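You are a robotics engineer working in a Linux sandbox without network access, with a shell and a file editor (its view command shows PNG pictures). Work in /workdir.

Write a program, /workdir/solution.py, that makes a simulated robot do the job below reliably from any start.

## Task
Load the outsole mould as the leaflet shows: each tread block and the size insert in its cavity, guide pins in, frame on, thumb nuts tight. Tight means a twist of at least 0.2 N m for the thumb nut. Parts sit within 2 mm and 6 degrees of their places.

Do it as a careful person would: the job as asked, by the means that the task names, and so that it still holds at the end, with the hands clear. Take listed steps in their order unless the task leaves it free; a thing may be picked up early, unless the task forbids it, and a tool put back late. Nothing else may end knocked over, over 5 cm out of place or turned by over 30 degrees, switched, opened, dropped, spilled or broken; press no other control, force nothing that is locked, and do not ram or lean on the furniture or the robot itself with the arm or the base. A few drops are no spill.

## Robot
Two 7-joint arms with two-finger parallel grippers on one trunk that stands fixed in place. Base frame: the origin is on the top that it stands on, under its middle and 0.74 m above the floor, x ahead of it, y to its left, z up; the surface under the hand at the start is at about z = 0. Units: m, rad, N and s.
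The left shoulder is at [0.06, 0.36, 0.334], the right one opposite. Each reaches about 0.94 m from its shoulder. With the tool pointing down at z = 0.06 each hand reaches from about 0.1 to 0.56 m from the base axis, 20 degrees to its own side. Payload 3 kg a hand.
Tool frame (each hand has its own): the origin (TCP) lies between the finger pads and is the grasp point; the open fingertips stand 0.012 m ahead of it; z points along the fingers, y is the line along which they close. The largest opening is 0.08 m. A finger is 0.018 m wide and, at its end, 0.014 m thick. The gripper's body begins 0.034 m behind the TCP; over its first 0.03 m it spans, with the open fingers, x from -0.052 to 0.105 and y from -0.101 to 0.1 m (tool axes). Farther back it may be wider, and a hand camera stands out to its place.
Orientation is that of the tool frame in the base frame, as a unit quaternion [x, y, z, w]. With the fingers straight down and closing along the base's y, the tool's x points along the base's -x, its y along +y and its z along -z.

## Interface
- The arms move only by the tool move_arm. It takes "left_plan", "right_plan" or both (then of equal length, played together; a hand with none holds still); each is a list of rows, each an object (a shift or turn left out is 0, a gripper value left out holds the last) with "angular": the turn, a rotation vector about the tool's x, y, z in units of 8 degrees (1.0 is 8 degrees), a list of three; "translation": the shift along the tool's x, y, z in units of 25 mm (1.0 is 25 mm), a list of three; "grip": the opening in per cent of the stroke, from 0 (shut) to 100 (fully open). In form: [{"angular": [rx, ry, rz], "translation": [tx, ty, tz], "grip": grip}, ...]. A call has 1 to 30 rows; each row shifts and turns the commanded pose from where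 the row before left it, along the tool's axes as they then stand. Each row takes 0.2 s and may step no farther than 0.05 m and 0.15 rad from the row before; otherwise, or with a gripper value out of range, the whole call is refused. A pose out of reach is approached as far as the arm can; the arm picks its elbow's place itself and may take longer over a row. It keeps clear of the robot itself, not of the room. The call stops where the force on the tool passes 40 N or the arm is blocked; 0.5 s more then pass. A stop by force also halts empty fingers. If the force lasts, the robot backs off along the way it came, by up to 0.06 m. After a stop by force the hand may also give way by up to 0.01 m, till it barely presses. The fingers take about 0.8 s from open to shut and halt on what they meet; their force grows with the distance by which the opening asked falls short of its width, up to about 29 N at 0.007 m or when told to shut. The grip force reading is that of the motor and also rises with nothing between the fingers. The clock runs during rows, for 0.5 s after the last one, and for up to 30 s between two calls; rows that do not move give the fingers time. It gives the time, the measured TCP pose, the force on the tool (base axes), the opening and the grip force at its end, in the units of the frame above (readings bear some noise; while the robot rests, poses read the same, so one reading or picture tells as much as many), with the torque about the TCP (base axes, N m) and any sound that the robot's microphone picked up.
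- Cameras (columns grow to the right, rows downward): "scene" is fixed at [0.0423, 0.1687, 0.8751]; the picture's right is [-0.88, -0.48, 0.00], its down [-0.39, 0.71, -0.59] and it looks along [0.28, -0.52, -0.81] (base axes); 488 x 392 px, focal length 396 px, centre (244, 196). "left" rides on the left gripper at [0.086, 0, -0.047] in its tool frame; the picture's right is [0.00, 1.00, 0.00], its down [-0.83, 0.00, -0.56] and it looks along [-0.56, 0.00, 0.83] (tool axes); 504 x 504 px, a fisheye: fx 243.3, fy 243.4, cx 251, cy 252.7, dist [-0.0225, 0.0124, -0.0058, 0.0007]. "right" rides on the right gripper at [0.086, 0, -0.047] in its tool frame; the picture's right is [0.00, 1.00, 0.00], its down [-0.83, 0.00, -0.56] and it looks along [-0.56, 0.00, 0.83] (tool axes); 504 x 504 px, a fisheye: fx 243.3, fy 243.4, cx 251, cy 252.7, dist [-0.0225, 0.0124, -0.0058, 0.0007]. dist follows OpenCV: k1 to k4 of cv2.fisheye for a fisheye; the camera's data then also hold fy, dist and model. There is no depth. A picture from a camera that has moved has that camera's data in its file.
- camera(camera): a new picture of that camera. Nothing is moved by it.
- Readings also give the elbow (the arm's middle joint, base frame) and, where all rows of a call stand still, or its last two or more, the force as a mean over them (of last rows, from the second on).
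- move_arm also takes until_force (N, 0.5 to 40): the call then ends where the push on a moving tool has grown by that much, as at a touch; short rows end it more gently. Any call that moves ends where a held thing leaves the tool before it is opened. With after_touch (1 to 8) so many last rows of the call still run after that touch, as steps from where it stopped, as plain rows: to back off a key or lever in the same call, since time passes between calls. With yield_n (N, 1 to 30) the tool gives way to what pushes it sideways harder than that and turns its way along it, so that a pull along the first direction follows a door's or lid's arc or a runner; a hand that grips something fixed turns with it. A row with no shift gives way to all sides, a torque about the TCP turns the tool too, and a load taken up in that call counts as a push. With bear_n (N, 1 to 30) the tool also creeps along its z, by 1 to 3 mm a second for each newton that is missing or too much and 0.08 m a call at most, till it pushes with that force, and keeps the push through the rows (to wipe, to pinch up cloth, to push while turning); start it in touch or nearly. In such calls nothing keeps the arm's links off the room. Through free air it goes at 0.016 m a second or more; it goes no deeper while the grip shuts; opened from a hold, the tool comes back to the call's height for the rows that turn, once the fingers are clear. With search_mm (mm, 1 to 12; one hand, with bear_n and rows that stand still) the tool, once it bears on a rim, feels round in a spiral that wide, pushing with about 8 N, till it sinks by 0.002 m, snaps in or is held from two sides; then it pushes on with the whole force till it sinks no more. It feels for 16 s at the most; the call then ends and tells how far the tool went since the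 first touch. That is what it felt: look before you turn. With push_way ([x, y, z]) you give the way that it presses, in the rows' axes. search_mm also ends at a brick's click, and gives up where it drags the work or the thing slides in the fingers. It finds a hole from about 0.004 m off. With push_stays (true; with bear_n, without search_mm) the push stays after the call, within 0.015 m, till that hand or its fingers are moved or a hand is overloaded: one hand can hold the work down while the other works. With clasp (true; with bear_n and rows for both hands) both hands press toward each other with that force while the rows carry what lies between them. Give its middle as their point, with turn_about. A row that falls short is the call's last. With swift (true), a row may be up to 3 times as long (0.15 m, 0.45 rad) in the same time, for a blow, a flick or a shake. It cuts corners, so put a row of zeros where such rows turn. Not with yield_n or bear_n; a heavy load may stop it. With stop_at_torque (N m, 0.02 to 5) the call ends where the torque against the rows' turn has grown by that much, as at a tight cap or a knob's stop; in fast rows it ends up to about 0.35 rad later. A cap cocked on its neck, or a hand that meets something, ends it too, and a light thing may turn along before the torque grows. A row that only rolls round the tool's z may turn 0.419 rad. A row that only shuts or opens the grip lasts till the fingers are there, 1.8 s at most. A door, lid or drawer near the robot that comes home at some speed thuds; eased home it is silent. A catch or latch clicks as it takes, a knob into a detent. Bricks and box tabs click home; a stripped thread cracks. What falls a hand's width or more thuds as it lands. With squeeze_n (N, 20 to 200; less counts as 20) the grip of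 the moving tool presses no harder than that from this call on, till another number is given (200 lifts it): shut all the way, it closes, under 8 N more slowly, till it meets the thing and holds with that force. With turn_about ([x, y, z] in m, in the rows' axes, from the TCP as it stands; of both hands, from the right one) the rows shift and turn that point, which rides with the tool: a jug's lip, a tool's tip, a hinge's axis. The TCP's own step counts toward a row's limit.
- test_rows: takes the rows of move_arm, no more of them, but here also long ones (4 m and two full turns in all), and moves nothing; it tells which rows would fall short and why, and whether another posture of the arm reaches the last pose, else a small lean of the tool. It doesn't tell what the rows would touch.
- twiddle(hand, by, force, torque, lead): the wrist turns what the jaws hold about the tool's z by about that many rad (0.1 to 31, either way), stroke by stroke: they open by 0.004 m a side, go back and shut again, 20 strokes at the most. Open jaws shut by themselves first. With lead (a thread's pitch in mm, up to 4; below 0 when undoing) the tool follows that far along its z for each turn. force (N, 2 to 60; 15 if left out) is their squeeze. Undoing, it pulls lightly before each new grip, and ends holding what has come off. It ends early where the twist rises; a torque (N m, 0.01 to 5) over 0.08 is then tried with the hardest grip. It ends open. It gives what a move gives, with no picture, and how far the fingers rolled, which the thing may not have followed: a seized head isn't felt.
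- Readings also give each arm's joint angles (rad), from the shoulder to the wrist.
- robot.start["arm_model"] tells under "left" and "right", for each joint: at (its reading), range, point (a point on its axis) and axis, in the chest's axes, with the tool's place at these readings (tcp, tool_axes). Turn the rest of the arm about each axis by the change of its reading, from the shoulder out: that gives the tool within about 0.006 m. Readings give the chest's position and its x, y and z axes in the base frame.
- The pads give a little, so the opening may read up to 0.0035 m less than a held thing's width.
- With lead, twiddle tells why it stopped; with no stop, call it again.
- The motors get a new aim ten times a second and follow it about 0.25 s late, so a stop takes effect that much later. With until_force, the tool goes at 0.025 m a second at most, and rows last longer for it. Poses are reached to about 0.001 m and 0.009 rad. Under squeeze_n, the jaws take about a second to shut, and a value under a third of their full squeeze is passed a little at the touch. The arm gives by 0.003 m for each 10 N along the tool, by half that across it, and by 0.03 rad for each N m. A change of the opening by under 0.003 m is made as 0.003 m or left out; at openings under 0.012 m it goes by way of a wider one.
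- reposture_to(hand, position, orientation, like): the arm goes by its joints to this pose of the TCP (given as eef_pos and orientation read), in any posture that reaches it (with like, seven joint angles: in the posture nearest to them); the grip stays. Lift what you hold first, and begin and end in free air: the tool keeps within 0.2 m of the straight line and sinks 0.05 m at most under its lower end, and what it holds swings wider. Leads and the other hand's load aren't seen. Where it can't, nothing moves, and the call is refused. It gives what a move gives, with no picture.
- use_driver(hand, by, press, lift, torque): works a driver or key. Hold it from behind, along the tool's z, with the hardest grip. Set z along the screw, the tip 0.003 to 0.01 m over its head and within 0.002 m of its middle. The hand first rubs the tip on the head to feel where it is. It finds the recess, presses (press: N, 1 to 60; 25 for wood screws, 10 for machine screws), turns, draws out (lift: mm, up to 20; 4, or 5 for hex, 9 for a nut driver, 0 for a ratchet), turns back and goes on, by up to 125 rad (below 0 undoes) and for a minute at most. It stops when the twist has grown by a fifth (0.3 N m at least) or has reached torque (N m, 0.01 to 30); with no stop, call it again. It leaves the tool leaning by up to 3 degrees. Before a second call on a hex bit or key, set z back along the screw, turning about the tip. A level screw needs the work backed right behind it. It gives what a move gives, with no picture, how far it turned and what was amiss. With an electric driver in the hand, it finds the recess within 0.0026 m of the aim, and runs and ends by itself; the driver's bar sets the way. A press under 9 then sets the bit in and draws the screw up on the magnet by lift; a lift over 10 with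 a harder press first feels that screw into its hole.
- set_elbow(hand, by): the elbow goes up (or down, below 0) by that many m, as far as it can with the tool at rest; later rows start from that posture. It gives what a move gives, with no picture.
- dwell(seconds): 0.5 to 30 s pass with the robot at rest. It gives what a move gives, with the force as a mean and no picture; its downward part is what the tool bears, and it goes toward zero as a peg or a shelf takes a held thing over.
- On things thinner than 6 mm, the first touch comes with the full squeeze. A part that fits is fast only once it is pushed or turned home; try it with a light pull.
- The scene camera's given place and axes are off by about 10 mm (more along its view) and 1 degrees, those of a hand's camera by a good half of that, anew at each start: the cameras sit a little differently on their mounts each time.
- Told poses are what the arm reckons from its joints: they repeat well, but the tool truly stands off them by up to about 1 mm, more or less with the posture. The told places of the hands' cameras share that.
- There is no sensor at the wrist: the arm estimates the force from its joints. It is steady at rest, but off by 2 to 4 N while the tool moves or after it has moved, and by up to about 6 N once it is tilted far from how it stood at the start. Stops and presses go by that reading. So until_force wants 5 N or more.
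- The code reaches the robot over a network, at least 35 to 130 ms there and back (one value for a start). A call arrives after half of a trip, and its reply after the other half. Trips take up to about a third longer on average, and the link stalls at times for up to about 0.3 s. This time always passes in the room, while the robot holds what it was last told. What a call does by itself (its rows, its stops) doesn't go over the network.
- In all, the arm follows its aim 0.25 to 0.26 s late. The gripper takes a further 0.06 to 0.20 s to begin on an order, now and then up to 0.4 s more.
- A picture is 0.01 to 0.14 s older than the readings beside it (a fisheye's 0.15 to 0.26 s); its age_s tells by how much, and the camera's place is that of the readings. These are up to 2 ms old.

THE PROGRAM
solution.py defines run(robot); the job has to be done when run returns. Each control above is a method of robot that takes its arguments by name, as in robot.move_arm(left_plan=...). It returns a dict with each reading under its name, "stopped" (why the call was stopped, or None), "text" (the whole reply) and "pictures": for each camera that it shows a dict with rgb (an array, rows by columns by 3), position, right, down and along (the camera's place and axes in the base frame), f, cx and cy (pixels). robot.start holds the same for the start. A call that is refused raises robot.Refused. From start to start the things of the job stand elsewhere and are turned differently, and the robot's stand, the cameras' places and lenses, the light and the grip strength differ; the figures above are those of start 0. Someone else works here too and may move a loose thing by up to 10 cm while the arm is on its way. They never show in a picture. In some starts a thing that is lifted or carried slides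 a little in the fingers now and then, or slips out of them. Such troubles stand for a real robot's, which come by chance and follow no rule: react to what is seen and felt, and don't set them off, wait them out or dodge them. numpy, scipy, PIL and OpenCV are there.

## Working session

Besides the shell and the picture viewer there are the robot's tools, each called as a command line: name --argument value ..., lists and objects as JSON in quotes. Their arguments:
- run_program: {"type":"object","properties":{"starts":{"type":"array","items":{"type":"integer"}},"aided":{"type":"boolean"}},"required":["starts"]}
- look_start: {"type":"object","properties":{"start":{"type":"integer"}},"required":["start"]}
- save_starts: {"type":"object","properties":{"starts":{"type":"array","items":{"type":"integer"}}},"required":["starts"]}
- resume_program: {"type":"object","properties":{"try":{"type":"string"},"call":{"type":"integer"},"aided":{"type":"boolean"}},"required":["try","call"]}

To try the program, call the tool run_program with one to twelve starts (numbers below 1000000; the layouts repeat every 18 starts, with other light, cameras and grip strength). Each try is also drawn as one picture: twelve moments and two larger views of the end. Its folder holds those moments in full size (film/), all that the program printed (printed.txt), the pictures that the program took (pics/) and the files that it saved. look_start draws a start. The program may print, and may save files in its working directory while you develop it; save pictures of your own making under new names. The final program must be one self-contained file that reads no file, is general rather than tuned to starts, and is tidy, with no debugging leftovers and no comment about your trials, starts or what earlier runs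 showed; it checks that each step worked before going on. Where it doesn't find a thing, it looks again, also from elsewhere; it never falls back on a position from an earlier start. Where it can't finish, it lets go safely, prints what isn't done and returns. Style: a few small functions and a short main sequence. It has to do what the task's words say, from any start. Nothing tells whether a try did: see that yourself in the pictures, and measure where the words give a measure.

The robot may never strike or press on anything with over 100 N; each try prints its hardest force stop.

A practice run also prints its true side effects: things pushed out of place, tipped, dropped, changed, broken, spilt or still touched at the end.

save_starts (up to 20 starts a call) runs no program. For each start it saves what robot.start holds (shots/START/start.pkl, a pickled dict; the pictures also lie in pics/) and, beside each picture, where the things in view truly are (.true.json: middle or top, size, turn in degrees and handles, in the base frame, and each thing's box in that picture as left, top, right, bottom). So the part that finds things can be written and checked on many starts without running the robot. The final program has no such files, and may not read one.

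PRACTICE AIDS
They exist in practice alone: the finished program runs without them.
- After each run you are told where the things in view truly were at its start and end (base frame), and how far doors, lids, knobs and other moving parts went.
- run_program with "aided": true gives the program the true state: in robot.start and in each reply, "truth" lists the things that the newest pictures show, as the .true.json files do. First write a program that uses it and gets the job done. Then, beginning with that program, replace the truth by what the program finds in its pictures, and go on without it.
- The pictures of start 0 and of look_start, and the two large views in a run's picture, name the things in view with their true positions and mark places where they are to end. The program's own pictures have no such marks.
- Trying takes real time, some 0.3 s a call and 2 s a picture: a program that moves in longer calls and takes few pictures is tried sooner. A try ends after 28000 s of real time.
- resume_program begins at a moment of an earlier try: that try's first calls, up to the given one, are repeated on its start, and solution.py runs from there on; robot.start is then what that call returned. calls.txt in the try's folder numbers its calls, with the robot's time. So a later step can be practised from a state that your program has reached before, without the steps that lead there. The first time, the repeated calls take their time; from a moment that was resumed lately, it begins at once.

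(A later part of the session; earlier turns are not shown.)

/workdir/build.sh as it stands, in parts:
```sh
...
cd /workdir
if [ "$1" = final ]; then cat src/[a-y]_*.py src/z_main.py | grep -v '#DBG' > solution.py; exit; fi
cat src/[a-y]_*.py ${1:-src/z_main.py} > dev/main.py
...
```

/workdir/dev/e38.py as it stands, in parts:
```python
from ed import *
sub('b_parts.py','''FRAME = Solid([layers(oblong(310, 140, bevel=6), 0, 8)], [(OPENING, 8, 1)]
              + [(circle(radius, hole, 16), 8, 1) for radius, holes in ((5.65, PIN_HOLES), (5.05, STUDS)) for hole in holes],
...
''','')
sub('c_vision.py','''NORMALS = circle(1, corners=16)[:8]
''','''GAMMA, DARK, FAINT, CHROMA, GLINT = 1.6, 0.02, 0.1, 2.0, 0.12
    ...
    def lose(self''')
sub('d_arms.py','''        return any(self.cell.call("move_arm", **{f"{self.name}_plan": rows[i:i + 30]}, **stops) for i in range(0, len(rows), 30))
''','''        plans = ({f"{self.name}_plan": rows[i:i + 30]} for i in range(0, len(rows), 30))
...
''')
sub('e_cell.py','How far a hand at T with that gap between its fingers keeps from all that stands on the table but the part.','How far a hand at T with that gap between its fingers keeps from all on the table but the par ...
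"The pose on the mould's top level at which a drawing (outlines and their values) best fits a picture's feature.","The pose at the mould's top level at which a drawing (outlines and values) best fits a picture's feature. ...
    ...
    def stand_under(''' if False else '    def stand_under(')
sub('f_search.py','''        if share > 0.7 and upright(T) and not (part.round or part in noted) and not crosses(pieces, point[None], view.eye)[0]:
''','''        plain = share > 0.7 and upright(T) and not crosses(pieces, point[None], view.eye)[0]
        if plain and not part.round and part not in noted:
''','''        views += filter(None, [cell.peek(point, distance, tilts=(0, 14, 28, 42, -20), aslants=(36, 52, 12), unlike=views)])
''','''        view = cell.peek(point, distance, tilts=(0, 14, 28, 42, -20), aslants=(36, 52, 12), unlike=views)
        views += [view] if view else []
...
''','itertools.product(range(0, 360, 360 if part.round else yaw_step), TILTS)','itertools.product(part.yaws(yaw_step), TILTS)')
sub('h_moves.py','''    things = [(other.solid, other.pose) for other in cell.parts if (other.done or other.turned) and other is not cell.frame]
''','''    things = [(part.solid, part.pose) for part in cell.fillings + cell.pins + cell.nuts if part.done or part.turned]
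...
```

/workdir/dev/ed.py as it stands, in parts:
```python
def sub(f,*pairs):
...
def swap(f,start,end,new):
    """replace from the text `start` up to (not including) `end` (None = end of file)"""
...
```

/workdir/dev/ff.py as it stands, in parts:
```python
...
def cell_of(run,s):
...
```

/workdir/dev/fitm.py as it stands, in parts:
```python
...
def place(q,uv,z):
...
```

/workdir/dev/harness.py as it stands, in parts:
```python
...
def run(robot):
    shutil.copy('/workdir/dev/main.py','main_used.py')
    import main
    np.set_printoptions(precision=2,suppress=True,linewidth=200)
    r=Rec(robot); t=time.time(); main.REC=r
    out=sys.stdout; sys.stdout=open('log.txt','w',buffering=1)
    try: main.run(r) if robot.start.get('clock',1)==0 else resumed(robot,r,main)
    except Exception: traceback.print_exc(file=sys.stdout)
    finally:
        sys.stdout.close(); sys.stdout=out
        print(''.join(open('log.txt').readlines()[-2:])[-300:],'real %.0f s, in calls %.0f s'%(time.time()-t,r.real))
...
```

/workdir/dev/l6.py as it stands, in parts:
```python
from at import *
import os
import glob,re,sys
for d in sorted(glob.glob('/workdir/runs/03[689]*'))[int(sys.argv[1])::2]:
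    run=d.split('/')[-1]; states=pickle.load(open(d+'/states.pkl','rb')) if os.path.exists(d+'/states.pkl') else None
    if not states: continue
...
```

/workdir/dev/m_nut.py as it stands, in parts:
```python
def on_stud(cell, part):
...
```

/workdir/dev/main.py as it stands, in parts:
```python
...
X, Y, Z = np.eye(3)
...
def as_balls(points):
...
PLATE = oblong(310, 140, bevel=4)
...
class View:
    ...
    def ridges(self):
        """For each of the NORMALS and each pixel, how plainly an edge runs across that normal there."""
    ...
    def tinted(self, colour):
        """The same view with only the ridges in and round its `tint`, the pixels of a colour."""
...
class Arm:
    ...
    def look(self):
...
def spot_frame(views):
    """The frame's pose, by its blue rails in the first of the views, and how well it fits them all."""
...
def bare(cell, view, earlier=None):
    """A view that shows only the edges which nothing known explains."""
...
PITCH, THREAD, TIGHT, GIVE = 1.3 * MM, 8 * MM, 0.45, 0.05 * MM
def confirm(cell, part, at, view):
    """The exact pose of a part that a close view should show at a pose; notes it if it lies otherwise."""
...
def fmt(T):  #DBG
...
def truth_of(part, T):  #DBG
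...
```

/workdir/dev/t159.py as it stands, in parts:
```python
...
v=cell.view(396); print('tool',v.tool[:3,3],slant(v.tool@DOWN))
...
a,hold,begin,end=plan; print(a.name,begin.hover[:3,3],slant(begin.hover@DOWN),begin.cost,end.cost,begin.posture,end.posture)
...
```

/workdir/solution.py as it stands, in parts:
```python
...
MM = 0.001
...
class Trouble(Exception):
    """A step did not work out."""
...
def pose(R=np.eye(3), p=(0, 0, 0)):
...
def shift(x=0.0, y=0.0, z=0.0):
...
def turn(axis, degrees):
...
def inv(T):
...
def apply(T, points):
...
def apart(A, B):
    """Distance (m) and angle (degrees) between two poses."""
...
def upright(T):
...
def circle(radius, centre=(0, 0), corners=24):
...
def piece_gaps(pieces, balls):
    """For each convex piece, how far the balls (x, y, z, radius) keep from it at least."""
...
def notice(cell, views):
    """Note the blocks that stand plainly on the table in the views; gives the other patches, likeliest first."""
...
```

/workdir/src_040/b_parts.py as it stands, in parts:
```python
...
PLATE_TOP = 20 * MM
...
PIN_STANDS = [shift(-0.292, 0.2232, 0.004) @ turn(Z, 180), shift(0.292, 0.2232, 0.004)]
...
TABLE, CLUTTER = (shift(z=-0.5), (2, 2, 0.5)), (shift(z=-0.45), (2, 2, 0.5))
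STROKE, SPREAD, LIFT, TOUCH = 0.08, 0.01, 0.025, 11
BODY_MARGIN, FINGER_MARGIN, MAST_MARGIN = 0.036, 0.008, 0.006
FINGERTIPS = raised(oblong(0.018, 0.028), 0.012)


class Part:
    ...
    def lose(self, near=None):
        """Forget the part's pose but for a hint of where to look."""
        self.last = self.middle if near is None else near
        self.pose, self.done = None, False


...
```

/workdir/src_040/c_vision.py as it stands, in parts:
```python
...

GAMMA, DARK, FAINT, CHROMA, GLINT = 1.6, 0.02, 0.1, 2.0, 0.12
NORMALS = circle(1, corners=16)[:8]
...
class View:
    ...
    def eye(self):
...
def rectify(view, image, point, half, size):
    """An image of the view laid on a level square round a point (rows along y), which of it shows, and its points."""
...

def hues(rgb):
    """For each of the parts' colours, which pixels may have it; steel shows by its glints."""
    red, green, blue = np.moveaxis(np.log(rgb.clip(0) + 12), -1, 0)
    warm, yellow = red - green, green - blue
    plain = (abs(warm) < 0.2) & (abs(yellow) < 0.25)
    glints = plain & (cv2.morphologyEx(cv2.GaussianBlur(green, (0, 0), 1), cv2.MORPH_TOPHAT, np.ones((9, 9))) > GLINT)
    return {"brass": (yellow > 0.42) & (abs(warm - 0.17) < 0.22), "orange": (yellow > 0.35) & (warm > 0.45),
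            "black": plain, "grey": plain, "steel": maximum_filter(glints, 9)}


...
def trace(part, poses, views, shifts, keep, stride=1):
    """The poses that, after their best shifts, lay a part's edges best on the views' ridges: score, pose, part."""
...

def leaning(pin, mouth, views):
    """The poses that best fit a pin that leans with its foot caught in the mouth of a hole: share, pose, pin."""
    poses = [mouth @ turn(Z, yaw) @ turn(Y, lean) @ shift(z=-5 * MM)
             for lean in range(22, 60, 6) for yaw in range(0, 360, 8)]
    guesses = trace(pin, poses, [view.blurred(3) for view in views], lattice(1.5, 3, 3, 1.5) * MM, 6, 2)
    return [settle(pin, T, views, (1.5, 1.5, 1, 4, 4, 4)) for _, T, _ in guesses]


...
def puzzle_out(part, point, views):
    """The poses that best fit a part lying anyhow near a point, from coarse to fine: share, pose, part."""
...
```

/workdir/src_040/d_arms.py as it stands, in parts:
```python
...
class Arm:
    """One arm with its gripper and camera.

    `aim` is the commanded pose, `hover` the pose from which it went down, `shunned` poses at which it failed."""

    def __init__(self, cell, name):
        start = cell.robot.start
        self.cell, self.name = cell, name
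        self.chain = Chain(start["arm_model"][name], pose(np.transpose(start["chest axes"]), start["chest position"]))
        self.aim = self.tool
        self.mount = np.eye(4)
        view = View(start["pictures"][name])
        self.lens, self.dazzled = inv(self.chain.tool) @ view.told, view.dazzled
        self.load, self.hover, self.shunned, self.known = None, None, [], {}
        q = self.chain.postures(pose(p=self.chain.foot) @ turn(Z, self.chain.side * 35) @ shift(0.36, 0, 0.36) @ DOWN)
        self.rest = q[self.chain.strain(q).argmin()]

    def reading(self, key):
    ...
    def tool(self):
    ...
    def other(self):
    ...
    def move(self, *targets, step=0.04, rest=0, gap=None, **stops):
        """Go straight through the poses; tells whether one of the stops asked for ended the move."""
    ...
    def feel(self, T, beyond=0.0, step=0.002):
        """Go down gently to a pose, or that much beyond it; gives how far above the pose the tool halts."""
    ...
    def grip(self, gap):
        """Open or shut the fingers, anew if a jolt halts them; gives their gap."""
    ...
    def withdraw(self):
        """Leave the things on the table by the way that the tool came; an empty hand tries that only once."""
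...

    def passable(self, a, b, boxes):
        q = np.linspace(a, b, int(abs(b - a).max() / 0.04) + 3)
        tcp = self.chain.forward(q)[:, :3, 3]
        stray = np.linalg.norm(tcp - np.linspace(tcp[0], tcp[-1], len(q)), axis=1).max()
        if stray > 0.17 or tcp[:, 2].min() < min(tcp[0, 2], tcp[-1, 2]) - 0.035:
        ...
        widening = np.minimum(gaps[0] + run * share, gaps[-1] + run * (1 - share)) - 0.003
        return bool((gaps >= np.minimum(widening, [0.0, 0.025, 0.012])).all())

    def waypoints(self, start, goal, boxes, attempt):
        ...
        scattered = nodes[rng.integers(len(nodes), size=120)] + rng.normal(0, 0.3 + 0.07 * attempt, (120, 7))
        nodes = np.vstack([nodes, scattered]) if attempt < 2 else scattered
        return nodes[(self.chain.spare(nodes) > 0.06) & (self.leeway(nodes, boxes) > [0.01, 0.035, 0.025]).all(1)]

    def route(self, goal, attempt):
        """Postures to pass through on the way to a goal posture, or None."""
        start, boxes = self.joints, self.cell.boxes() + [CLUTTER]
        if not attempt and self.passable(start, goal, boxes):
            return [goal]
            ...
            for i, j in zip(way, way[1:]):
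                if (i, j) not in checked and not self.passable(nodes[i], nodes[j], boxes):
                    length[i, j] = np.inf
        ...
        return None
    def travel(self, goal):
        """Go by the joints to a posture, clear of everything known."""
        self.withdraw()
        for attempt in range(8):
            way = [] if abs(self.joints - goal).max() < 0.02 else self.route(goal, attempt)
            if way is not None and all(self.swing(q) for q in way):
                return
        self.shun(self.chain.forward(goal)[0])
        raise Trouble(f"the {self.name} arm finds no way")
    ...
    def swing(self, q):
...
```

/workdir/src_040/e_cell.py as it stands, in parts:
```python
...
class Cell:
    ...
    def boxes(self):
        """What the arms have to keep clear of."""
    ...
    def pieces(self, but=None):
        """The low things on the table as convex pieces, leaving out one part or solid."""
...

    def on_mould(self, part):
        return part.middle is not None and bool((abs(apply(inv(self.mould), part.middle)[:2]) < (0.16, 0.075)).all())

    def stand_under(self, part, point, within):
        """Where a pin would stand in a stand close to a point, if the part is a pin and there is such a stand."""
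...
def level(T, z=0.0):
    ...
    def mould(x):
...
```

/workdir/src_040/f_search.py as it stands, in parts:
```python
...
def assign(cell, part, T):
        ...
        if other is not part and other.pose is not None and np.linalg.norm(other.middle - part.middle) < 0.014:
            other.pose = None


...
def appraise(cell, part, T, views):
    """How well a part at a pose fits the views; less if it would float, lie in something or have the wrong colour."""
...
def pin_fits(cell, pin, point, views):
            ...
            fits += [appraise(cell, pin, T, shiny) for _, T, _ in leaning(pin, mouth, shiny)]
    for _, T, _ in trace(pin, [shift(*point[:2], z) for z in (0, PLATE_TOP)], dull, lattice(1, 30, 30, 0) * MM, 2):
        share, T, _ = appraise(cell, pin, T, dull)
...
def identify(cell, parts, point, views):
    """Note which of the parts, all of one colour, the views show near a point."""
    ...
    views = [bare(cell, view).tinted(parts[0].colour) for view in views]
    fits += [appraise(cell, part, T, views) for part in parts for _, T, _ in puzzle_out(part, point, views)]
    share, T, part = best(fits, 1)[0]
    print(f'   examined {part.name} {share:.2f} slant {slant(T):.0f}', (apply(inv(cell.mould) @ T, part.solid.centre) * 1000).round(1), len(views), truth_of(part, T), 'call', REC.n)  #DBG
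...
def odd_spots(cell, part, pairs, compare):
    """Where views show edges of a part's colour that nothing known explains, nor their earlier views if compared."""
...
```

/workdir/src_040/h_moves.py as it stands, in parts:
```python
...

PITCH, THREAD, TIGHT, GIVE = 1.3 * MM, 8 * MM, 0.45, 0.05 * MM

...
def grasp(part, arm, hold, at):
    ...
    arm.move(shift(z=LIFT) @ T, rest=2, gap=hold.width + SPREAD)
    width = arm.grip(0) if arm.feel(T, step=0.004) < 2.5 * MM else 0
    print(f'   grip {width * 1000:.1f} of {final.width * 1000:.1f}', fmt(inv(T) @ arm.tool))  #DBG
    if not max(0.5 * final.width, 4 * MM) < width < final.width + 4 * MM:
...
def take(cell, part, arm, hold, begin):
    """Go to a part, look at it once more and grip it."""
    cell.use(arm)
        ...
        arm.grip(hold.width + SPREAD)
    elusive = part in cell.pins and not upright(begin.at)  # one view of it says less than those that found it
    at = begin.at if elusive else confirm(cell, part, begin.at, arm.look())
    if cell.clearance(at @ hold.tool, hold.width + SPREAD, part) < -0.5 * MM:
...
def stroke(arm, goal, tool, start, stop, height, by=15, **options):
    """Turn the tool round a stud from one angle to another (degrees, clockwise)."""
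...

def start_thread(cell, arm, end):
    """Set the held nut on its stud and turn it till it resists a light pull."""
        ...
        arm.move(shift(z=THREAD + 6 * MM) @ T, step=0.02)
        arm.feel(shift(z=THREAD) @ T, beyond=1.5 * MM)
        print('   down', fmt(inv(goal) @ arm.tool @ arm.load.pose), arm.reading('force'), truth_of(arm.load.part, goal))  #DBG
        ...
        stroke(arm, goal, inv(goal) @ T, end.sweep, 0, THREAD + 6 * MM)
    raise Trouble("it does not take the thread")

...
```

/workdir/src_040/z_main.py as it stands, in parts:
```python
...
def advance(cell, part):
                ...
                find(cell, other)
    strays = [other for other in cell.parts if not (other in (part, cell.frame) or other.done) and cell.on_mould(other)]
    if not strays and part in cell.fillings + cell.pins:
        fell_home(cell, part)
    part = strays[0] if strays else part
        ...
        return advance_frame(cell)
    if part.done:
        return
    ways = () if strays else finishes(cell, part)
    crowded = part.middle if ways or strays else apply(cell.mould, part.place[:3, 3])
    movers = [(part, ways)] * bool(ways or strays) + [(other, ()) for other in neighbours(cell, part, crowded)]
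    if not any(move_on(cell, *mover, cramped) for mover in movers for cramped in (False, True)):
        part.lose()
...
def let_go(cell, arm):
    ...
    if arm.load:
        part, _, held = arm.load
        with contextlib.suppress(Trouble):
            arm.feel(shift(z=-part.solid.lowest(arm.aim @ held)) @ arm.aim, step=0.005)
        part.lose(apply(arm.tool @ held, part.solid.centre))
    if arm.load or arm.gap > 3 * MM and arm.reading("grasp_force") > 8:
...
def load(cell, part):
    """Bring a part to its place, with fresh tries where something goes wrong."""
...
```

```bash
cd /workdir/dev && cat > e41.py <<'E'
from ed import *
sub('d_arms.py',
'''    `aim` is the commanded pose, `hover` the pose from which it went down, `shunned` poses at which it failed."""''',
'''    `aim` is the commanded pose, `hover` the pose from which it went down, `trail` the postures by which it came
    there and `shunned` poses at which it failed."""''',
'''self.load, self.hover, self.shunned, self.known = None, None, [], {}''',
'''self.load, self.hover, self.trail, self.shunned, self.known = None, None, [], [], {}''',
'''    def passable(self, a, b, boxes):
''','''    def passable(self, a, b, boxes, care):
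        """Whether the swing between two postures keeps clear, by that share of the usual margins."""
''',
'''np.minimum(widening, [0.0, 0.025, 0.012])''','''np.minimum(widening, care * ROUTE_MARGINS)''',
'''        start, boxes = self.joints, self.cell.boxes() + [CLUTTER]
        if not attempt and self.passable(start, goal, boxes):''',
'''        start, boxes, care = self.joints, self.cell.boxes() + [CLUTTER], 1 if attempt < 2 else 0.35
        if not attempt and self.passable(start, goal, boxes, care):''',
'''not self.passable(nodes[i], nodes[j], boxes):''','''not self.passable(nodes[i], nodes[j], boxes, care):''',
'''        nodes = np.vstack([nodes, scattered]) if attempt < 2 else scattered
''','''        nodes = np.vstack([nodes, scattered]) if attempt < 3 else scattered
''',
'''        """Go by the joints to a posture, clear of everything known."""
        self.withdraw()
        for attempt in range(8):
            way = [] if abs(self.joints - goal).max() < 0.02 else self.route(goal, attempt)
            if way is not None and all(self.swing(q) for q in way):
                return
''','''        """Go by the joints to a posture, clear of everything known; from a dead end, back out first."""
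        self.withdraw()
        for attempt in range(8):
            if attempt > 3 and self.trail and self.passable(self.joints, self.trail[-1], self.cell.boxes(), 0):
                self.swing(self.trail.pop())
            start = self.joints
            way = [] if abs(start - goal).max() < 0.02 else self.route(goal, attempt)
            if way is not None and all(self.swing(q) for q in way):
                self.trail = [start, *way][:-1] or self.trail
                return
''')
sub('b_parts.py','''BODY_MARGIN, FINGER_MARGIN, MAST_MARGIN = 0.036, 0.008, 0.006
''','''BODY_MARGIN, FINGER_MARGIN, MAST_MARGIN = 0.036, 0.008, 0.006
ROUTE_MARGINS = np.array([0, 0.025, 0.012])
''')
sub('z_main.py','''        part, _, held = arm.load
        with contextlib.suppress(Trouble):
''','''        part, _, held = arm.load
        arm.hover = arm.aim if arm.hover is None else arm.hover
        with contextlib.suppress(Trouble):
''',
'''    if part.done:
        return
    ways =''','''    if part.done:
        return
    if part in cell.nuts and upright(part.pose) and apart(level(part.pose), level(cell.mould @ part.place))[0] < 0.003:
        part.turned = 1
        return
    ways =''')
sub('c_vision.py','''GAMMA, DARK, FAINT, CHROMA, GLINT = 1.6, 0.02, 0.1, 2.0, 0.12''','''GAMMA, DARK, FAINT, CHROMA, GLINT, COOL = 1.6, 0.02, 0.1, 2.0, 0.12, 0.1''',
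'''steel shows by its glints."""''','''steel shows by its glints and its cool spots."""''',
'''    glints = plain & (cv2.morphologyEx(cv2.GaussianBlur(green, (0, 0), 1), cv2.MORPH_TOPHAT, np.ones((9, 9))) > GLINT)
''','''    bright, cool = (cv2.morphologyEx(cv2.GaussianBlur(tone, (0, 0), 1), cv2.MORPH_TOPHAT, np.ones((size, size)))
                    for tone, size in ((green, 9), (blue - red, 13)))
    glints = plain & ((bright > GLINT) | (cool > COOL))
''',
'''def leaning(pin, mouth, views):''','''def standing(pin, point, views):
    """Find a pin that stands on the table by its flat top, as its side mirrors the table: share, pose, pin."""
    size, tops = 0.5 * MM, []
    ring = cv2.circle(np.zeros((33, 33), np.uint8), (16, 16), 16, 1)
    for view in views:
        flat, seen, grid = rectify(view, view.rgb, np.append(point[:2], pin.top), 0.05, size)
        cool = cv2.GaussianBlur(np.log(flat.clip(0) + 12) @ np.float32([-1, 0, 1]), (0, 0), 2 * MM / size)
        tops.append(seen * (cool - cv2.dilate(cool, ring)))
    top = np.sort(tops, 0)[-2] + 0.1 * np.mean(tops, 0)
    return top.max() / (1.5 * COOL), shift(*grid[np.unravel_index(top.argmax(), top.shape)][:2]), pin


def leaning(pin, mouth, views):''')
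sub('f_search.py','''            other.pose = None
''','''            other.pose, other.last = None, part.last
''',
'''    for _, T, _ in trace(pin, [shift(*point[:2], z) for z in (0, PLATE_TOP)], dull''','''    share, T, _ = standing(pin, point, views)
    if piece_gaps(cell.pieces(pin), T[None, :, 3] * [1, 1, 0, 0] + [0, 0, 0.008, 0.003]).min() > 0:
        fits.append((share, T, pin))
    for _, T, _ in trace(pin, [shift(*point[:2], z) for z in (0, PLATE_TOP)], dull''',
'''    fits += [appraise(cell, part, T, views) for part in parts for _, T, _ in puzzle_out(part, point, views)]
''','''    points = [point] + [point + PLATE_TOP * Z] * (cell.over_mould(point) and parts[0] not in cell.pins)
    fits += [appraise(cell, part, T, views) for part in parts for p in points for _, T, _ in puzzle_out(part, p, views)]
''')
sub('e_cell.py','''    def on_mould(self, part):
        return part.middle is not None and bool((abs(apply(inv(self.mould), part.middle)[:2]) < (0.16, 0.075)).all())
''','''    def over_mould(self, point):
        return point is not None and bool((abs(apply(inv(self.mould), point)[:2]) < (0.16, 0.075)).all())
''')
sub('z_main.py','''    strays = [other for other in cell.parts if not (other in (part, cell.frame) or other.done) and cell.on_mould(other)]
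''','''    strays = [other for other in cell.parts
              if not (other in (part, cell.frame) or other.done) and cell.over_mould(other.middle)]
''')
sub('h_moves.py','''PITCH, THREAD, TIGHT, GIVE = 1.3 * MM, 8 * MM, 0.45, 0.05 * MM''','''PITCH, THREAD, TIGHT, GIVE, TUG = 1.3 * MM, 8 * MM, 0.45, 0.05 * MM, 28''',
'''    elusive = part in cell.pins and not upright(begin.at)  # one view of it says less than those that found it
''','''    elusive = part in cell.pins and not (upright(begin.at) and cell.stand_under(part, begin.at[:3, 3], 0.01) is not None)
''',
'''    """Go to a part, look at it once more and grip it."""''','''    """Go to a part, look at it once more and grip it; a pin out of its stand shows too poorly in one view."""''')
swap('h_moves.py','''        arm.feel(shift(z=THREAD) @ T, beyond=1.5 * MM)''','''    raise Trouble("it does not take the thread")''','''        height = THREAD + max(arm.feel(shift(z=THREAD) @ T, beyond=1.5 * MM) - 2.5 * MM, -1.5 * MM)
        print('   down', fmt(inv(goal) @ arm.tool @ arm.load.pose), arm.reading('force'), truth_of(arm.load.part, goal))  #DBG
        if stroke(arm, goal, inv(goal) @ T, 0, end.sweep, height, until_force=TUG) or resists(arm):
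            nut.pose, nut.turned = end.at, end.sweep
            arm.grip(hold.width + SPREAD)
            stroke(arm, goal, hold.tool, end.sweep, 0, LIFT)
            return
        stroke(arm, goal, inv(goal) @ T, end.sweep, 0, THREAD + 6 * MM)
''')
sub('h_moves.py','''def start_thread(cell, arm, end):''','''def resists(arm):
    """Whether what the hand holds stays down under a light pull; if so, the pull is eased again."""
    aim, low = arm.aim, arm.tool[2, 3]
    fast = arm.move(shift(z=5.5 * MM) @ aim, step=0.002, until_force=TUG) or arm.tool[2, 3] - low < 2.5 * MM
    print('   pull', fast, round((arm.tool[2, 3] - low) * 1000, 1), arm.reading('force'))  #DBG
    if fast:
        arm.move(shift(z=1 * MM) @ aim, until_force=TUG)
    return fast


def start_thread(cell, arm, end):''',
'''        arm.grip(0)
        if height > 0:''','''        if not 0.7 * hold.width < arm.grip(0) < hold.width + 4 * MM:
            arm.grip(hold.width + SPREAD)
            nut.lose()
            raise Trouble("it is not on its stud")
        if height > 0:''')
sub('b_parts.py','''        self.pose, self.done = None, False''','''        self.pose, self.turned, self.done = None, 0, False''')
E
python3 e41.py && cd .. && grep -n "on_mould" src/*.py; ./build.sh; cp final_040.py solution.py; cd dev; cat > t153.py <<'E'
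from ff import *
cell=cell_of('040',153); pin=cell.pins[0]
for p in cell.fillings: p.pose,p.done=cell.mould@p.place,True
cell.frame.pose=shift(.418,-.05,.012)@turn(Z,-90); cell.nuts[0].pose=shift(.183,.168,0); cell.pins[1].pose=cell.mould@PIN_STANDS[1]
ns=[n for n in sorted(cell.files) if 593<=n<=676]
for tri in [(554,556,558)]+[ns[i:i+3] for i in range(0,len(ns),3)]:
    vs=[cell.view(n) for n in tri]
    A=sum(np.eye(3)-np.outer(v.pose[:3,2],v.pose[:3,2]) for v in vs); b=sum((np.eye(3)-np.outer(v.pose[:3,2],v.pose[:3,2]))@v.eye for v in vs); p=np.linalg.solve(A,b); p[2]=0.02
    s,T,_=standing(pin,p,vs); print(tri,p,'standing',round(s,2),T[:3,3]*1000); pin.pose=None; identify(cell,[pin],p,vs)
pin.pose=None
pairs=[(cell.view(a),cell.view(b,.08)) for a,b in zip((563,565,567,569,571,573),(32,34,36,39,41,44))]
for c in (True,False): print(np.array(odd_spots(cell,pin,pairs,c)).round(3)[:6].tolist())
E
python3 t153.py & python3 t159.py; wait
```

```text
(554, 556, 558) [0.34 0.25 0.02] standing 0.89 [335.94 250.27   0.  ]
   examined heel guide pin 0.89 slant 0 [-300.4   91.2   22.5] 3  call 0
[593, 596, 600] [ 0.06 -0.25  0.02] standing 0.06 [  34.03 -290.17    0.  ]
   examined heel guide pin 0.06 slant 0 [ 240.2 -210.4   22.5] 3  call 0
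[605, 609, 614] [0.08 0.01 0.02] standing 0.02 [31.52 14.08  0.  ]
   examined heel guide pin 0.04 slant 0 [ -58.5 -194.2   22.5] 3  call 0
[617, 620, 624] [ 0.33 -0.44  0.02] standing 0.02 [ 372.53 -484.67    0.  ]
   examined heel guide pin 0.05 slant 0 [389.4 103.7  22.5] 3  call 0
[628, 632, 635] [0.5  0.24 0.02] standing 0.01 [553.6  218.78   0.  ]
   examined heel guide pin 0.21 slant 0 [-292.   223.2   26.5] 3  call 0
[638, 640, 642] [0.18 0.21 0.02] standing 0.02 [179.56 260.05   0.  ]
   examined heel guide pin 0.02 slant 0 [-310.1  -65.1   22.5] 3  call 0
[644, 646, 648] [ 0.13 -0.05  0.02] standing 0.02 [ 104.19 -104.25    0.  ]
   examined heel guide pin 0.02 slant 0 [  54.2 -140.3   22.5] 3  call 0
[651, 653, 656] [ 0.37 -0.05  0.02] standing 0.09 [424.94  -0.37   0.  ]
   examined heel guide pin 0.09 slant 0 [-49.8 180.4  22.5] 3  call 0
[659, 663, 666] [ 0.21 -0.28  0.02] standing 0.01 [ 258.25 -239.32    0.  ]
   examined heel guide pin 0.01 slant 0 [189.2  13.8  22.5] 3  call 0
[669, 671, 676] [ 0.5  -0.35  0.02] standing 0.05 [ 455.66 -301.02    0.  ]
   examined heel guide pin 0.65 slant 0 [292.  223.2  26.5] 3  call 0
   spots [[163, 28], [-8, 39], [171, 132], [-19, 100], [-313, 103], [201, 50]] call 0
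[[0.273, -0.213, 0.012], [0.284, -0.042, 0.026], [0.376, -0.221, 0.012], [0.344, -0.031, 0.026], [0.347, 0.263, 0.012], [0.295, -0.251, 0.012]]
   spots [[222, -183], [387, -142], [-76, -201], [327, 224], [387, 84], [387, 2]] call 0
[[0.062, -0.272, 0.012], [0.102, -0.437, 0.012], [0.044, 0.026, 0.012], [0.468, -0.377, 0.012], [0.328, -0.437, 0.012], [0.246, -0.437, 0.012]]
tool [ 0.16 -0.55  0.09] 24.060206111503607
right [ 0.16 -0.55  0.09] 19.736512608292255 1.771311600278824 0.8641721385732558 [ 0.86  0.94 -1.59  2.98  1.2   1.23 -0.6 ] [-1.12 -0.15  0.72  2.98  0.82  0.59  0.4 ]
[[-2.31 -1.67  1.71  2.89  1.43  1.93 -0.81]
 [-2.35 -0.96  1.59  2.92  1.14  1.29 -0.65]
 [-2.32 -0.62  1.48  2.96  0.92  1.01 -0.5 ]
 [-2.22 -0.41  1.3   2.99  0.7   0.85 -0.34]
 [-0.09 -0.38 -1.27  3.   -0.51  0.77  0.5 ]
 [ 0.84  1.67 -1.43  2.89  1.43  1.93 -0.81]
 [ 0.79  0.96 -1.55  2.92  1.14  1.29 -0.65]
 [ 0.82  0.62 -1.66  2.96  0.92  1.01 -0.5 ]
 [ 0.92  0.41 -1.84  2.99  0.7   0.85 -0.34]] [1.53 1.13 1.12 1.2  2.4  1.4  1.1  1.2  1.45]
[-2.31 -1.67  1.71  2.89  1.43  1.93 -0.81] [[39.09 17.39 19.82]] [None, None, 2] 3.2
[-2.35 -0.96  1.59  2.92  1.14  1.29 -0.65] [[34.84 17.38 19.81]] [None, None, 3] 6.4
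[-2.32 -0.62  1.48  2.96  0.92  1.01 -0.5 ] [[24.82 17.38 19.79]] [None, None, 2] 3.9
[-2.22 -0.41  1.3   2.99  0.7   0.85 -0.34] [[19.3  17.38 19.78]] [3, 3, 2] 2.6
[-0.09 -0.38 -1.27  3.   -0.51  0.77  0.5 ] [[ 1.49 17.47 19.74]] [None, None, 2] 4.1
[ 0.   -0.55 -1.45  2.98 -0.73  0.87  0.66] [[-20.37  17.47  19.74]] [None, None, 2] 4.2
[ 0.04 -0.78 -1.57  2.95 -0.95  1.05  0.82] [[-34.27  17.48  19.73]] [None, None, 2] 3.4
[ 0.03 -1.16 -1.66  2.92 -1.18  1.36  0.97] [[-39.99  17.47  19.72]] [2, None, 2] 1.3
[ 0.84  1.67 -1.43  2.89  1.43  1.93 -0.81] [[31.34 17.47 19.8 ]] [None, None, 3] 0.8
[ 0.79  0.96 -1.55  2.92  1.14  1.29 -0.65] [[30.83 17.47 19.79]] [None, None, None] 1.1
[ 0.82  0.62 -1.66  2.96  0.92  1.01 -0.5 ] [[24.73 17.46 19.78]] [None, None, 3] 1.8
[ 0.92  0.41 -1.84  2.99  0.7   0.85 -0.34] [[19.22 17.46 19.77]] [None, None, None] 1.6
```

```bash
cd /workdir/dev && cat > e42.py <<'E'
from ed import *
sub('c_vision.py',
'''    bright, cool = (cv2.morphologyEx(cv2.GaussianBlur(tone, (0, 0), 1), cv2.MORPH_TOPHAT, np.ones((size, size)))
                    for tone, size in ((green, 9), (blue - red, 13)))
    glints = plain & ((bright > GLINT) | (cool > COOL))
''','''    bright = cv2.morphologyEx(cv2.GaussianBlur(green, (0, 0), 1), cv2.MORPH_TOPHAT, np.ones((9, 9)))
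    glints = plain & ((bright > GLINT) | (cool_spots(rgb, 7) > 0.7 * COOL))
''',
'''def hues(rgb):''','''def cool_spots(rgb, radius):
    """For each pixel, how much bluer it is than all of a ring round it."""
    cool = cv2.GaussianBlur(np.log(rgb.clip(0) + 12) @ np.float32([-1, 0, 1]), (0, 0), radius / 4.5)
    return cool - cv2.dilate(cool, cv2.circle(np.zeros((2 * radius + 1,) * 2, np.uint8), (radius, radius), radius, 1))


def hues(rgb):''',
'''    size, tops = 0.5 * MM, []
    ring = cv2.circle(np.zeros((33, 33), np.uint8), (16, 16), 16, 1)
    for view in views:
        flat, seen, grid = rectify(view, view.rgb, np.append(point[:2], pin.top), 0.05, size)
        cool = cv2.GaussianBlur(np.log(flat.clip(0) + 12) @ np.float32([-1, 0, 1]), (0, 0), 2 * MM / size)
        tops.append(seen * (cool - cv2.dilate(cool, ring)))
''','''    tops = []
    for view in views:
        flat, seen, grid = rectify(view, view.rgb, np.append(point[:2], pin.top), 0.05, 0.5 * MM)
        tops.append(seen * cool_spots(flat, 16))
''')
E
python3 e42.py; cd ..; ./build.sh; cp final_040.py solution.py; cd dev; cat > t151.py <<'E'
from ff import *
cell=cell_of('040',151); nut=cell.nuts[1]
for p in cell.parts[:-1]: p.pose,p.done=cell.mould@p.place,True
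nut.lose(apply(cell.mould,nut.place[:3,3]))
vs=[cell.view(n,.035) for n in (572,)]
pz=notice(cell,vs); print([(c,p) for c,p,v in pz])
ns=[n for n in sorted(cell.files) if n>=574]
def aimed(vs):
    A=sum(np.eye(3)-np.outer(v.pose[:3,2],v.pose[:3,2]) for v in vs); b=sum((np.eye(3)-np.outer(v.pose[:3,2],v.pose[:3,2]))@v.eye for v in vs); p=np.linalg.solve(A,b); p[2]=0.02; return p
for tri in [(574,576,578)]:
    vs=[cell.view(n,.035) for n in tri]; p=aimed(vs); print(tri,p); t=time.time(); nut.pose=None; identify(cell,[nut],p,vs); print(time.time()-t)
    print(nut.pose is not None and (upright(nut.pose), apart(level(nut.pose), level(cell.mould @ nut.place))))
E
python3 t153.py | tail -25 | cut -c1-220 & python3 t151.py; wait; python3 fp.py 040_start151 564 580
```

```text
[('brass', array([ 0.17, -0.02,  0.01]))]
(574, 576, 578) [ 0.17 -0.01  0.02]
   examined near thumb nut 0.74 slant 1 [-45.5 -56.5  43.9] 3  call 0
6.331720352172852
(np.True_, (np.float64(0.0007678459564703697), np.float64(141.64467826716128)))
(554, 556, 558) [0.34 0.25 0.02] standing 0.97 [335.94 250.27   0.  ]
   examined heel guide pin 0.97 slant 0 [-300.4   91.2   22.5] 3  call 0
[593, 596, 600] [ 0.06 -0.25  0.02] standing 0.07 [  34.03 -289.67    0.  ]
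   examined heel guide pin 0.07 slant 0 [ 239.7 -210.4   22.5] 3  call 0
[605, 609, 614] [0.08 0.01 0.02] standing 0.03 [31.52 17.08  0.  ]
   examined heel guide pin 0.04 slant 0 [ -58.5 -194.2   22.5] 3  call 0
[617, 620, 624] [ 0.33 -0.44  0.02] standing 0.02 [ 371.53 -484.17    0.  ]
   examined heel guide pin 0.05 slant 0 [389.4 103.7  22.5] 3  call 0
[628, 632, 635] [0.5  0.24 0.02] standing 0.01 [553.6  219.28   0.  ]
   examined heel guide pin 0.21 slant 0 [-292.   223.2   26.5] 3  call 0
[638, 640, 642] [0.18 0.21 0.02] standing 0.02 [179.56 260.05   0.  ]
   examined heel guide pin 0.02 slant 0 [-310.1  -65.1   22.5] 3  call 0
[644, 646, 648] [ 0.13 -0.05  0.02] standing 0.02 [ 104.19 -104.25    0.  ]
   examined heel guide pin 0.02 slant 0 [  54.2 -140.3   22.5] 3  call 0
[651, 653, 656] [ 0.37 -0.05  0.02] standing 0.09 [424.94  -0.37   0.  ]
   examined heel guide pin 0.09 slant 0 [-49.8 180.4  22.5] 3  call 0
[659, 663, 666] [ 0.21 -0.28  0.02] standing 0.01 [ 257.25 -241.32    0.  ]
   examined heel guide pin 0.01 slant 0 [191.2  12.8  22.5] 3  call 0
[669, 671, 676] [ 0.5  -0.35  0.02] standing 0.06 [ 456.16 -301.52    0.  ]
   examined heel guide pin 0.65 slant 0 [292.  223.2  26.5] 3  call 0
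   spots [[165, 28], [-8, 39], [171, 132], [-19, 100], [201, 50], [-313, 103]] call 0
[[0.273, -0.215, 0.012], [0.284, -0.042, 0.026], [0.376, -0.221, 0.012], [0.344, -0.031, 0.026], [0.295, -0.251, 0.012], [0.347, 0.263, 0.012]]
   spots [[222, -183], [387, -142], [-76, -201], [327, 224], [387, 84], [387, 4]] call 0
[[0.062, -0.272, 0.012], [0.102, -0.437, 0.012], [0.044, 0.026, 0.012], [0.468, -0.377, 0.012], [0.328, -0.437, 0.012], [0.248, -0.437, 0.012]]
564_right.png [0.249 0.055 0.169] [-0.4  -0.39 -0.83]
572_right.png [0.26  0.035 0.236] [-0.49 -0.28 -0.83]
574_right.png [ 0.271 -0.011  0.149] [-0.56  0.   -0.83]
576_right.png [ 0.118 -0.012  0.168] [ 0.34  0.   -0.94]
578_right.png [0.178 0.121 0.11 ] [-0.   -0.81 -0.58]
```

View /workdir/v/a.png

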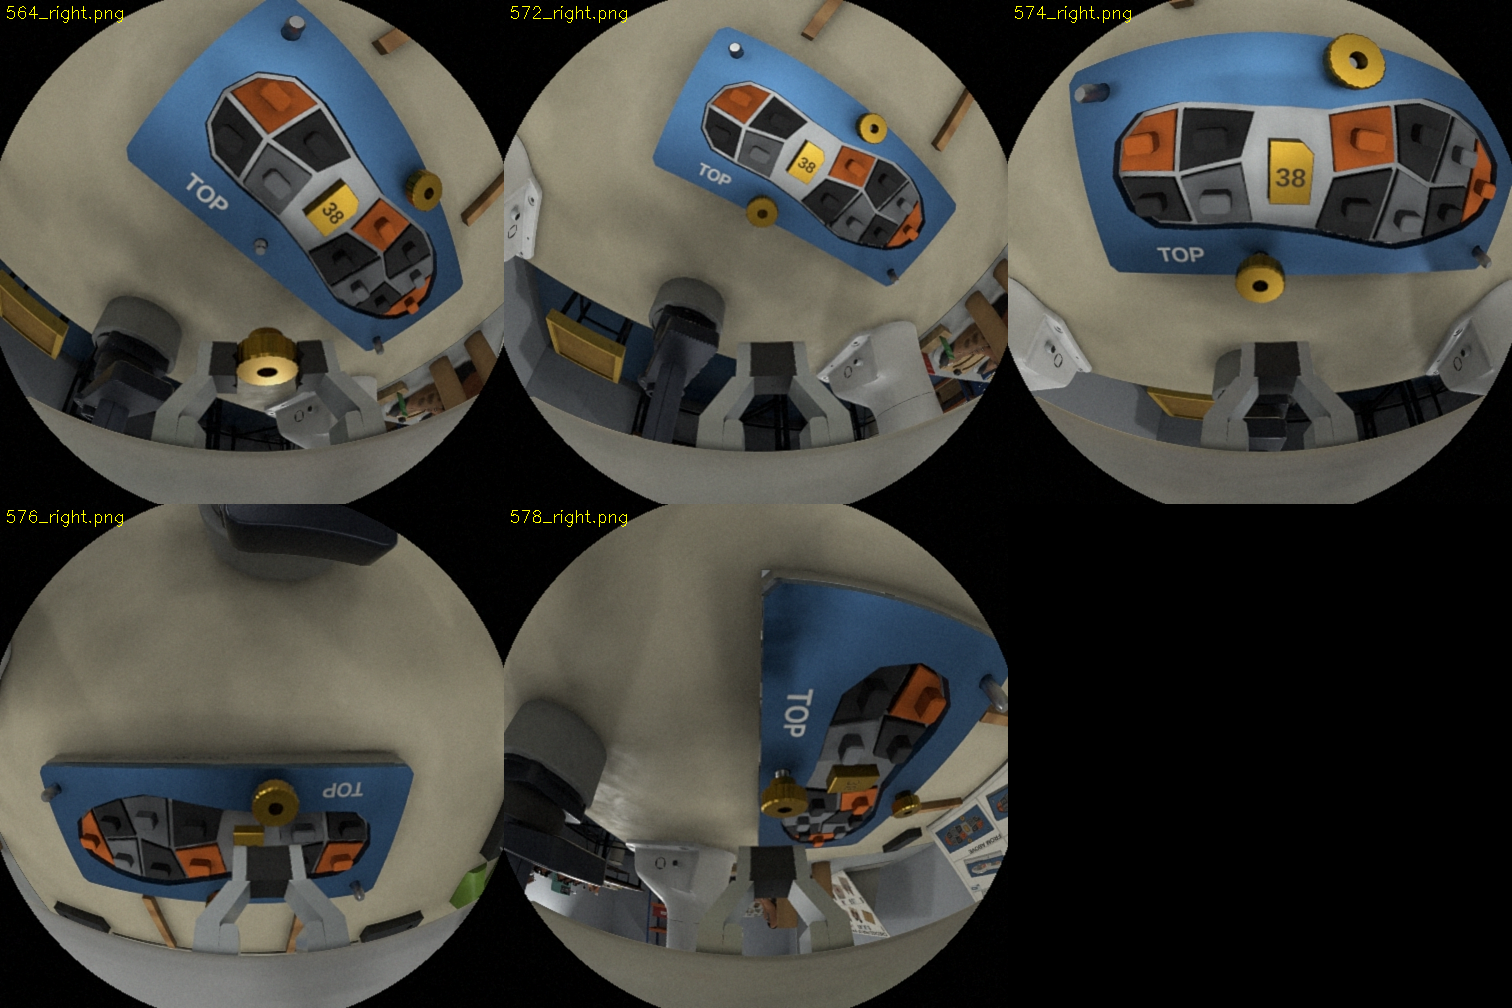

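```bash
cd /workdir/dev && cat > t153b.py <<'E'
from ff import *
cell=cell_of('040',153); pin=cell.pins[0]
for p in cell.fillings: p.pose,p.done=cell.mould@p.place,True
cell.nuts[0].pose=shift(.183,.168,0); cell.pins[1].pose=cell.mould@PIN_STANDS[1]
pairs=[(cell.view(a,0),cell.view(b,.08)) for a,b in zip((563,565,567,569,571,573),(32,34,36,39,41,44))]
cell.frame.pose=spot_frame([pairs[3][1]])[0]; print(cell.frame.pose[:3,3])
ims=[]
for v,e in pairs:
    print(apart(v.pose,e.pose))
    w=bare(cell,v,e).tinted('steel'); im=v.rgb[...,::-1].clip(0,255).astype(np.uint8).copy()
    im[w.ridges.max(0)>0.24]=(0,0,255); im[cool_spots(v.rgb,7)>0.07]=(0,255,0); ims.append(im)
cv2.imwrite('/workdir/v/a.png',np.vstack([np.hstack(ims[:3]),np.hstack(ims[3:])]))
for c in (True,False): print(np.array(odd_spots(cell,pin,pairs,c)).round(3)[:6].tolist())
E
python3 t153b.py
```

```text
[ 0.42 -0.05  0.01]
(np.float64(0.0012982527473768151), np.float64(0.2671330725808637))
(np.float64(0.0009559827148832628), np.float64(0.14454115376742988))
(np.float64(0.0009478770528767898), np.float64(0.3512796673202113))
(np.float64(0.0014497011140284413), np.float64(0.3302374785563106))
(np.float64(0.0017487533635401587), np.float64(0.4214575615428889))
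(np.float64(0.0008867147595556091), np.float64(0.2942613844276182))
   spots [[-313, 103], [323, 224]] call 0
[[0.347, 0.263, 0.012], [0.468, -0.373, 0.012]]
   spots [[222, -183], [387, -142], [-76, -201], [327, 224], [387, 84], [387, 4]] call 0
[[0.062, -0.272, 0.012], [0.102, -0.437, 0.012], [0.044, 0.026, 0.012], [0.468, -0.377, 0.012], [0.328, -0.437, 0.012], [0.248, -0.437, 0.012]]
```

View /workdir/v/a.png

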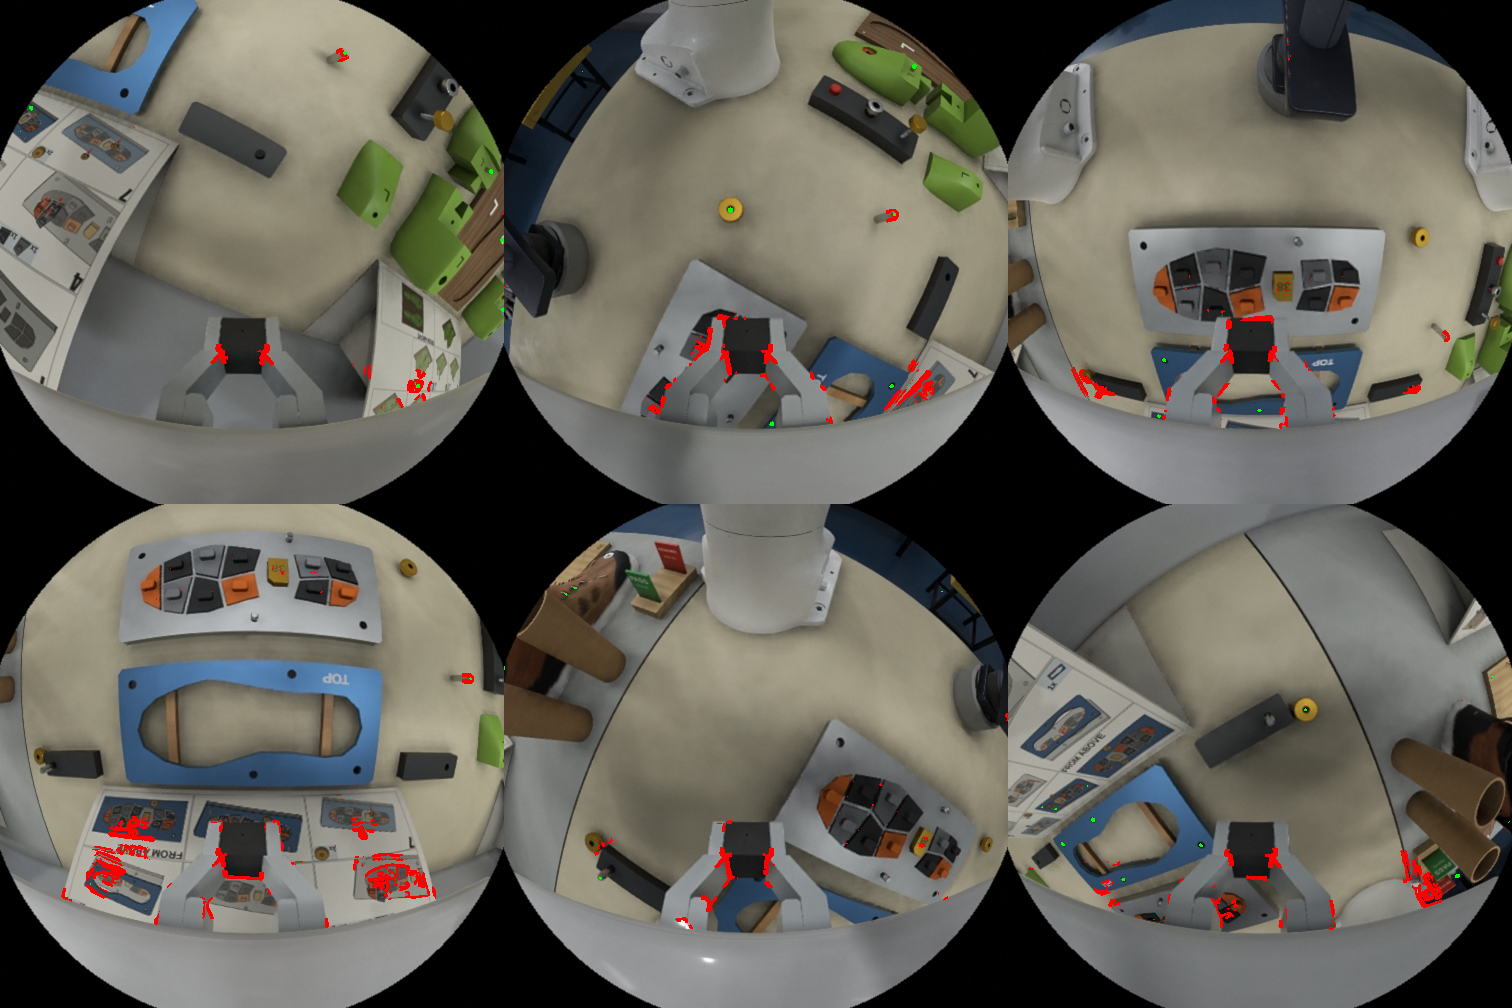

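```bash
cd /workdir/dev && cat > e43.py <<'E'
from ed import *
sub('e_cell.py','''    def over_mould(self, point):
        return point is not None and bool((abs(apply(inv(self.mould), point)[:2]) < (0.16, 0.075)).all())
''','''    def over_mould(self, point, beyond=5 * MM):
        return point is not None and bool((abs(apply(inv(self.mould), point)[:2]) < MM * PLATE.max(0) + beyond).all())
''')
sub('f_search.py','''(cell.over_mould(point) and parts[0] not in cell.pins)''','''(cell.over_mould(point, 0.03) and parts[0] not in cell.pins)''',
'''    if piece_gaps(cell.pieces(pin), T[None, :, 3] * [1, 1, 0, 0] + [0, 0, 0.008, 0.003]).min() > 0:
''','''    if piece_gaps(cell.pieces(pin), as_balls(apply(T, 8 * MM * Z[None]))).min() > 3 * MM:
''')
sub('h_moves.py','''    elusive = part in cell.pins and not (upright(begin.at) and cell.stand_under(part, begin.at[:3, 3], 0.01) is not None)
    at = begin.at if elusive else confirm(cell, part, begin.at, arm.look())
''','''    plain = part not in cell.pins or upright(begin.at) and cell.stand_under(part, begin.at[:3, 3], 0.01) is not None
    at = confirm(cell, part, begin.at, arm.look()) if plain else begin.at
''',
'''def resists(arm):''','''def on_stud(cell, nut):
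    """Note how far a nut is turned down if it was seen on its stud; tells whether it was."""
    x, y, z = apply(inv(cell.mould @ nut.place), nut.pose[:3, 3])
    if upright(nut.pose) and np.hypot(x, y) < 3 * MM:
        nut.turned = max(360 * (THREAD - z) / PITCH, 1)
    return nut.turned > 0


def resists(arm):''')
sub('z_main.py','''    if part.done:
        return
    if part in cell.nuts and upright(part.pose) and apart(level(part.pose), level(cell.mould @ part.place))[0] < 0.003:
        part.turned = 1
        return
''','''    if part.done or part in cell.nuts and on_stud(cell, part):
        return
''')
E
python3 e43.py; cd ..; ./build.sh final; python3 dev/lint.py; ./build.sh; python3 - <<'E'
s=open('/workdir/dev/main.py').read()
a="        if stroke(arm, goal, inv(goal) @ T, 0, end.sweep, height, until_force=TUG) or resists(arm):\n"
assert a in s
s=s.replace(a,"""        import os
        if not os.getcwd().endswith('151') and not hasattr(cell,'injected'):
            cell.injected=1; arm.grip(hold.width+SPREAD); nut.lose(goal[:3,3]); raise Trouble('TEST let go on the stud')
"""+a)
open('/workdir/dev/main.py','w').write(s)
E
cd dev; python3 t151.py; python3 t153.py | head -2; cat ../solution.py
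```

```text
once: []
long load_frame 28
undefined: set()
2117 lines; 0 over 120
[('brass', array([ 0.17, -0.02,  0.01]))]
(574, 576, 578) [ 0.17 -0.01  0.02]
   examined near thumb nut 0.74 slant 1 [-45.5 -56.5  43.9] 3  call 0
7.821650266647339
(np.True_, (np.float64(0.0007678459564703697), np.float64(141.64467826716128)))
(554, 556, 558) [0.34 0.25 0.02] standing 0.97 [335.94 250.27   0.  ]
   examined heel guide pin 0.97 slant 0 [-300.4   91.2   22.5] 3  call 0
import sys
sys.path.insert(0,'/workdir/dev')
from harness import run
```

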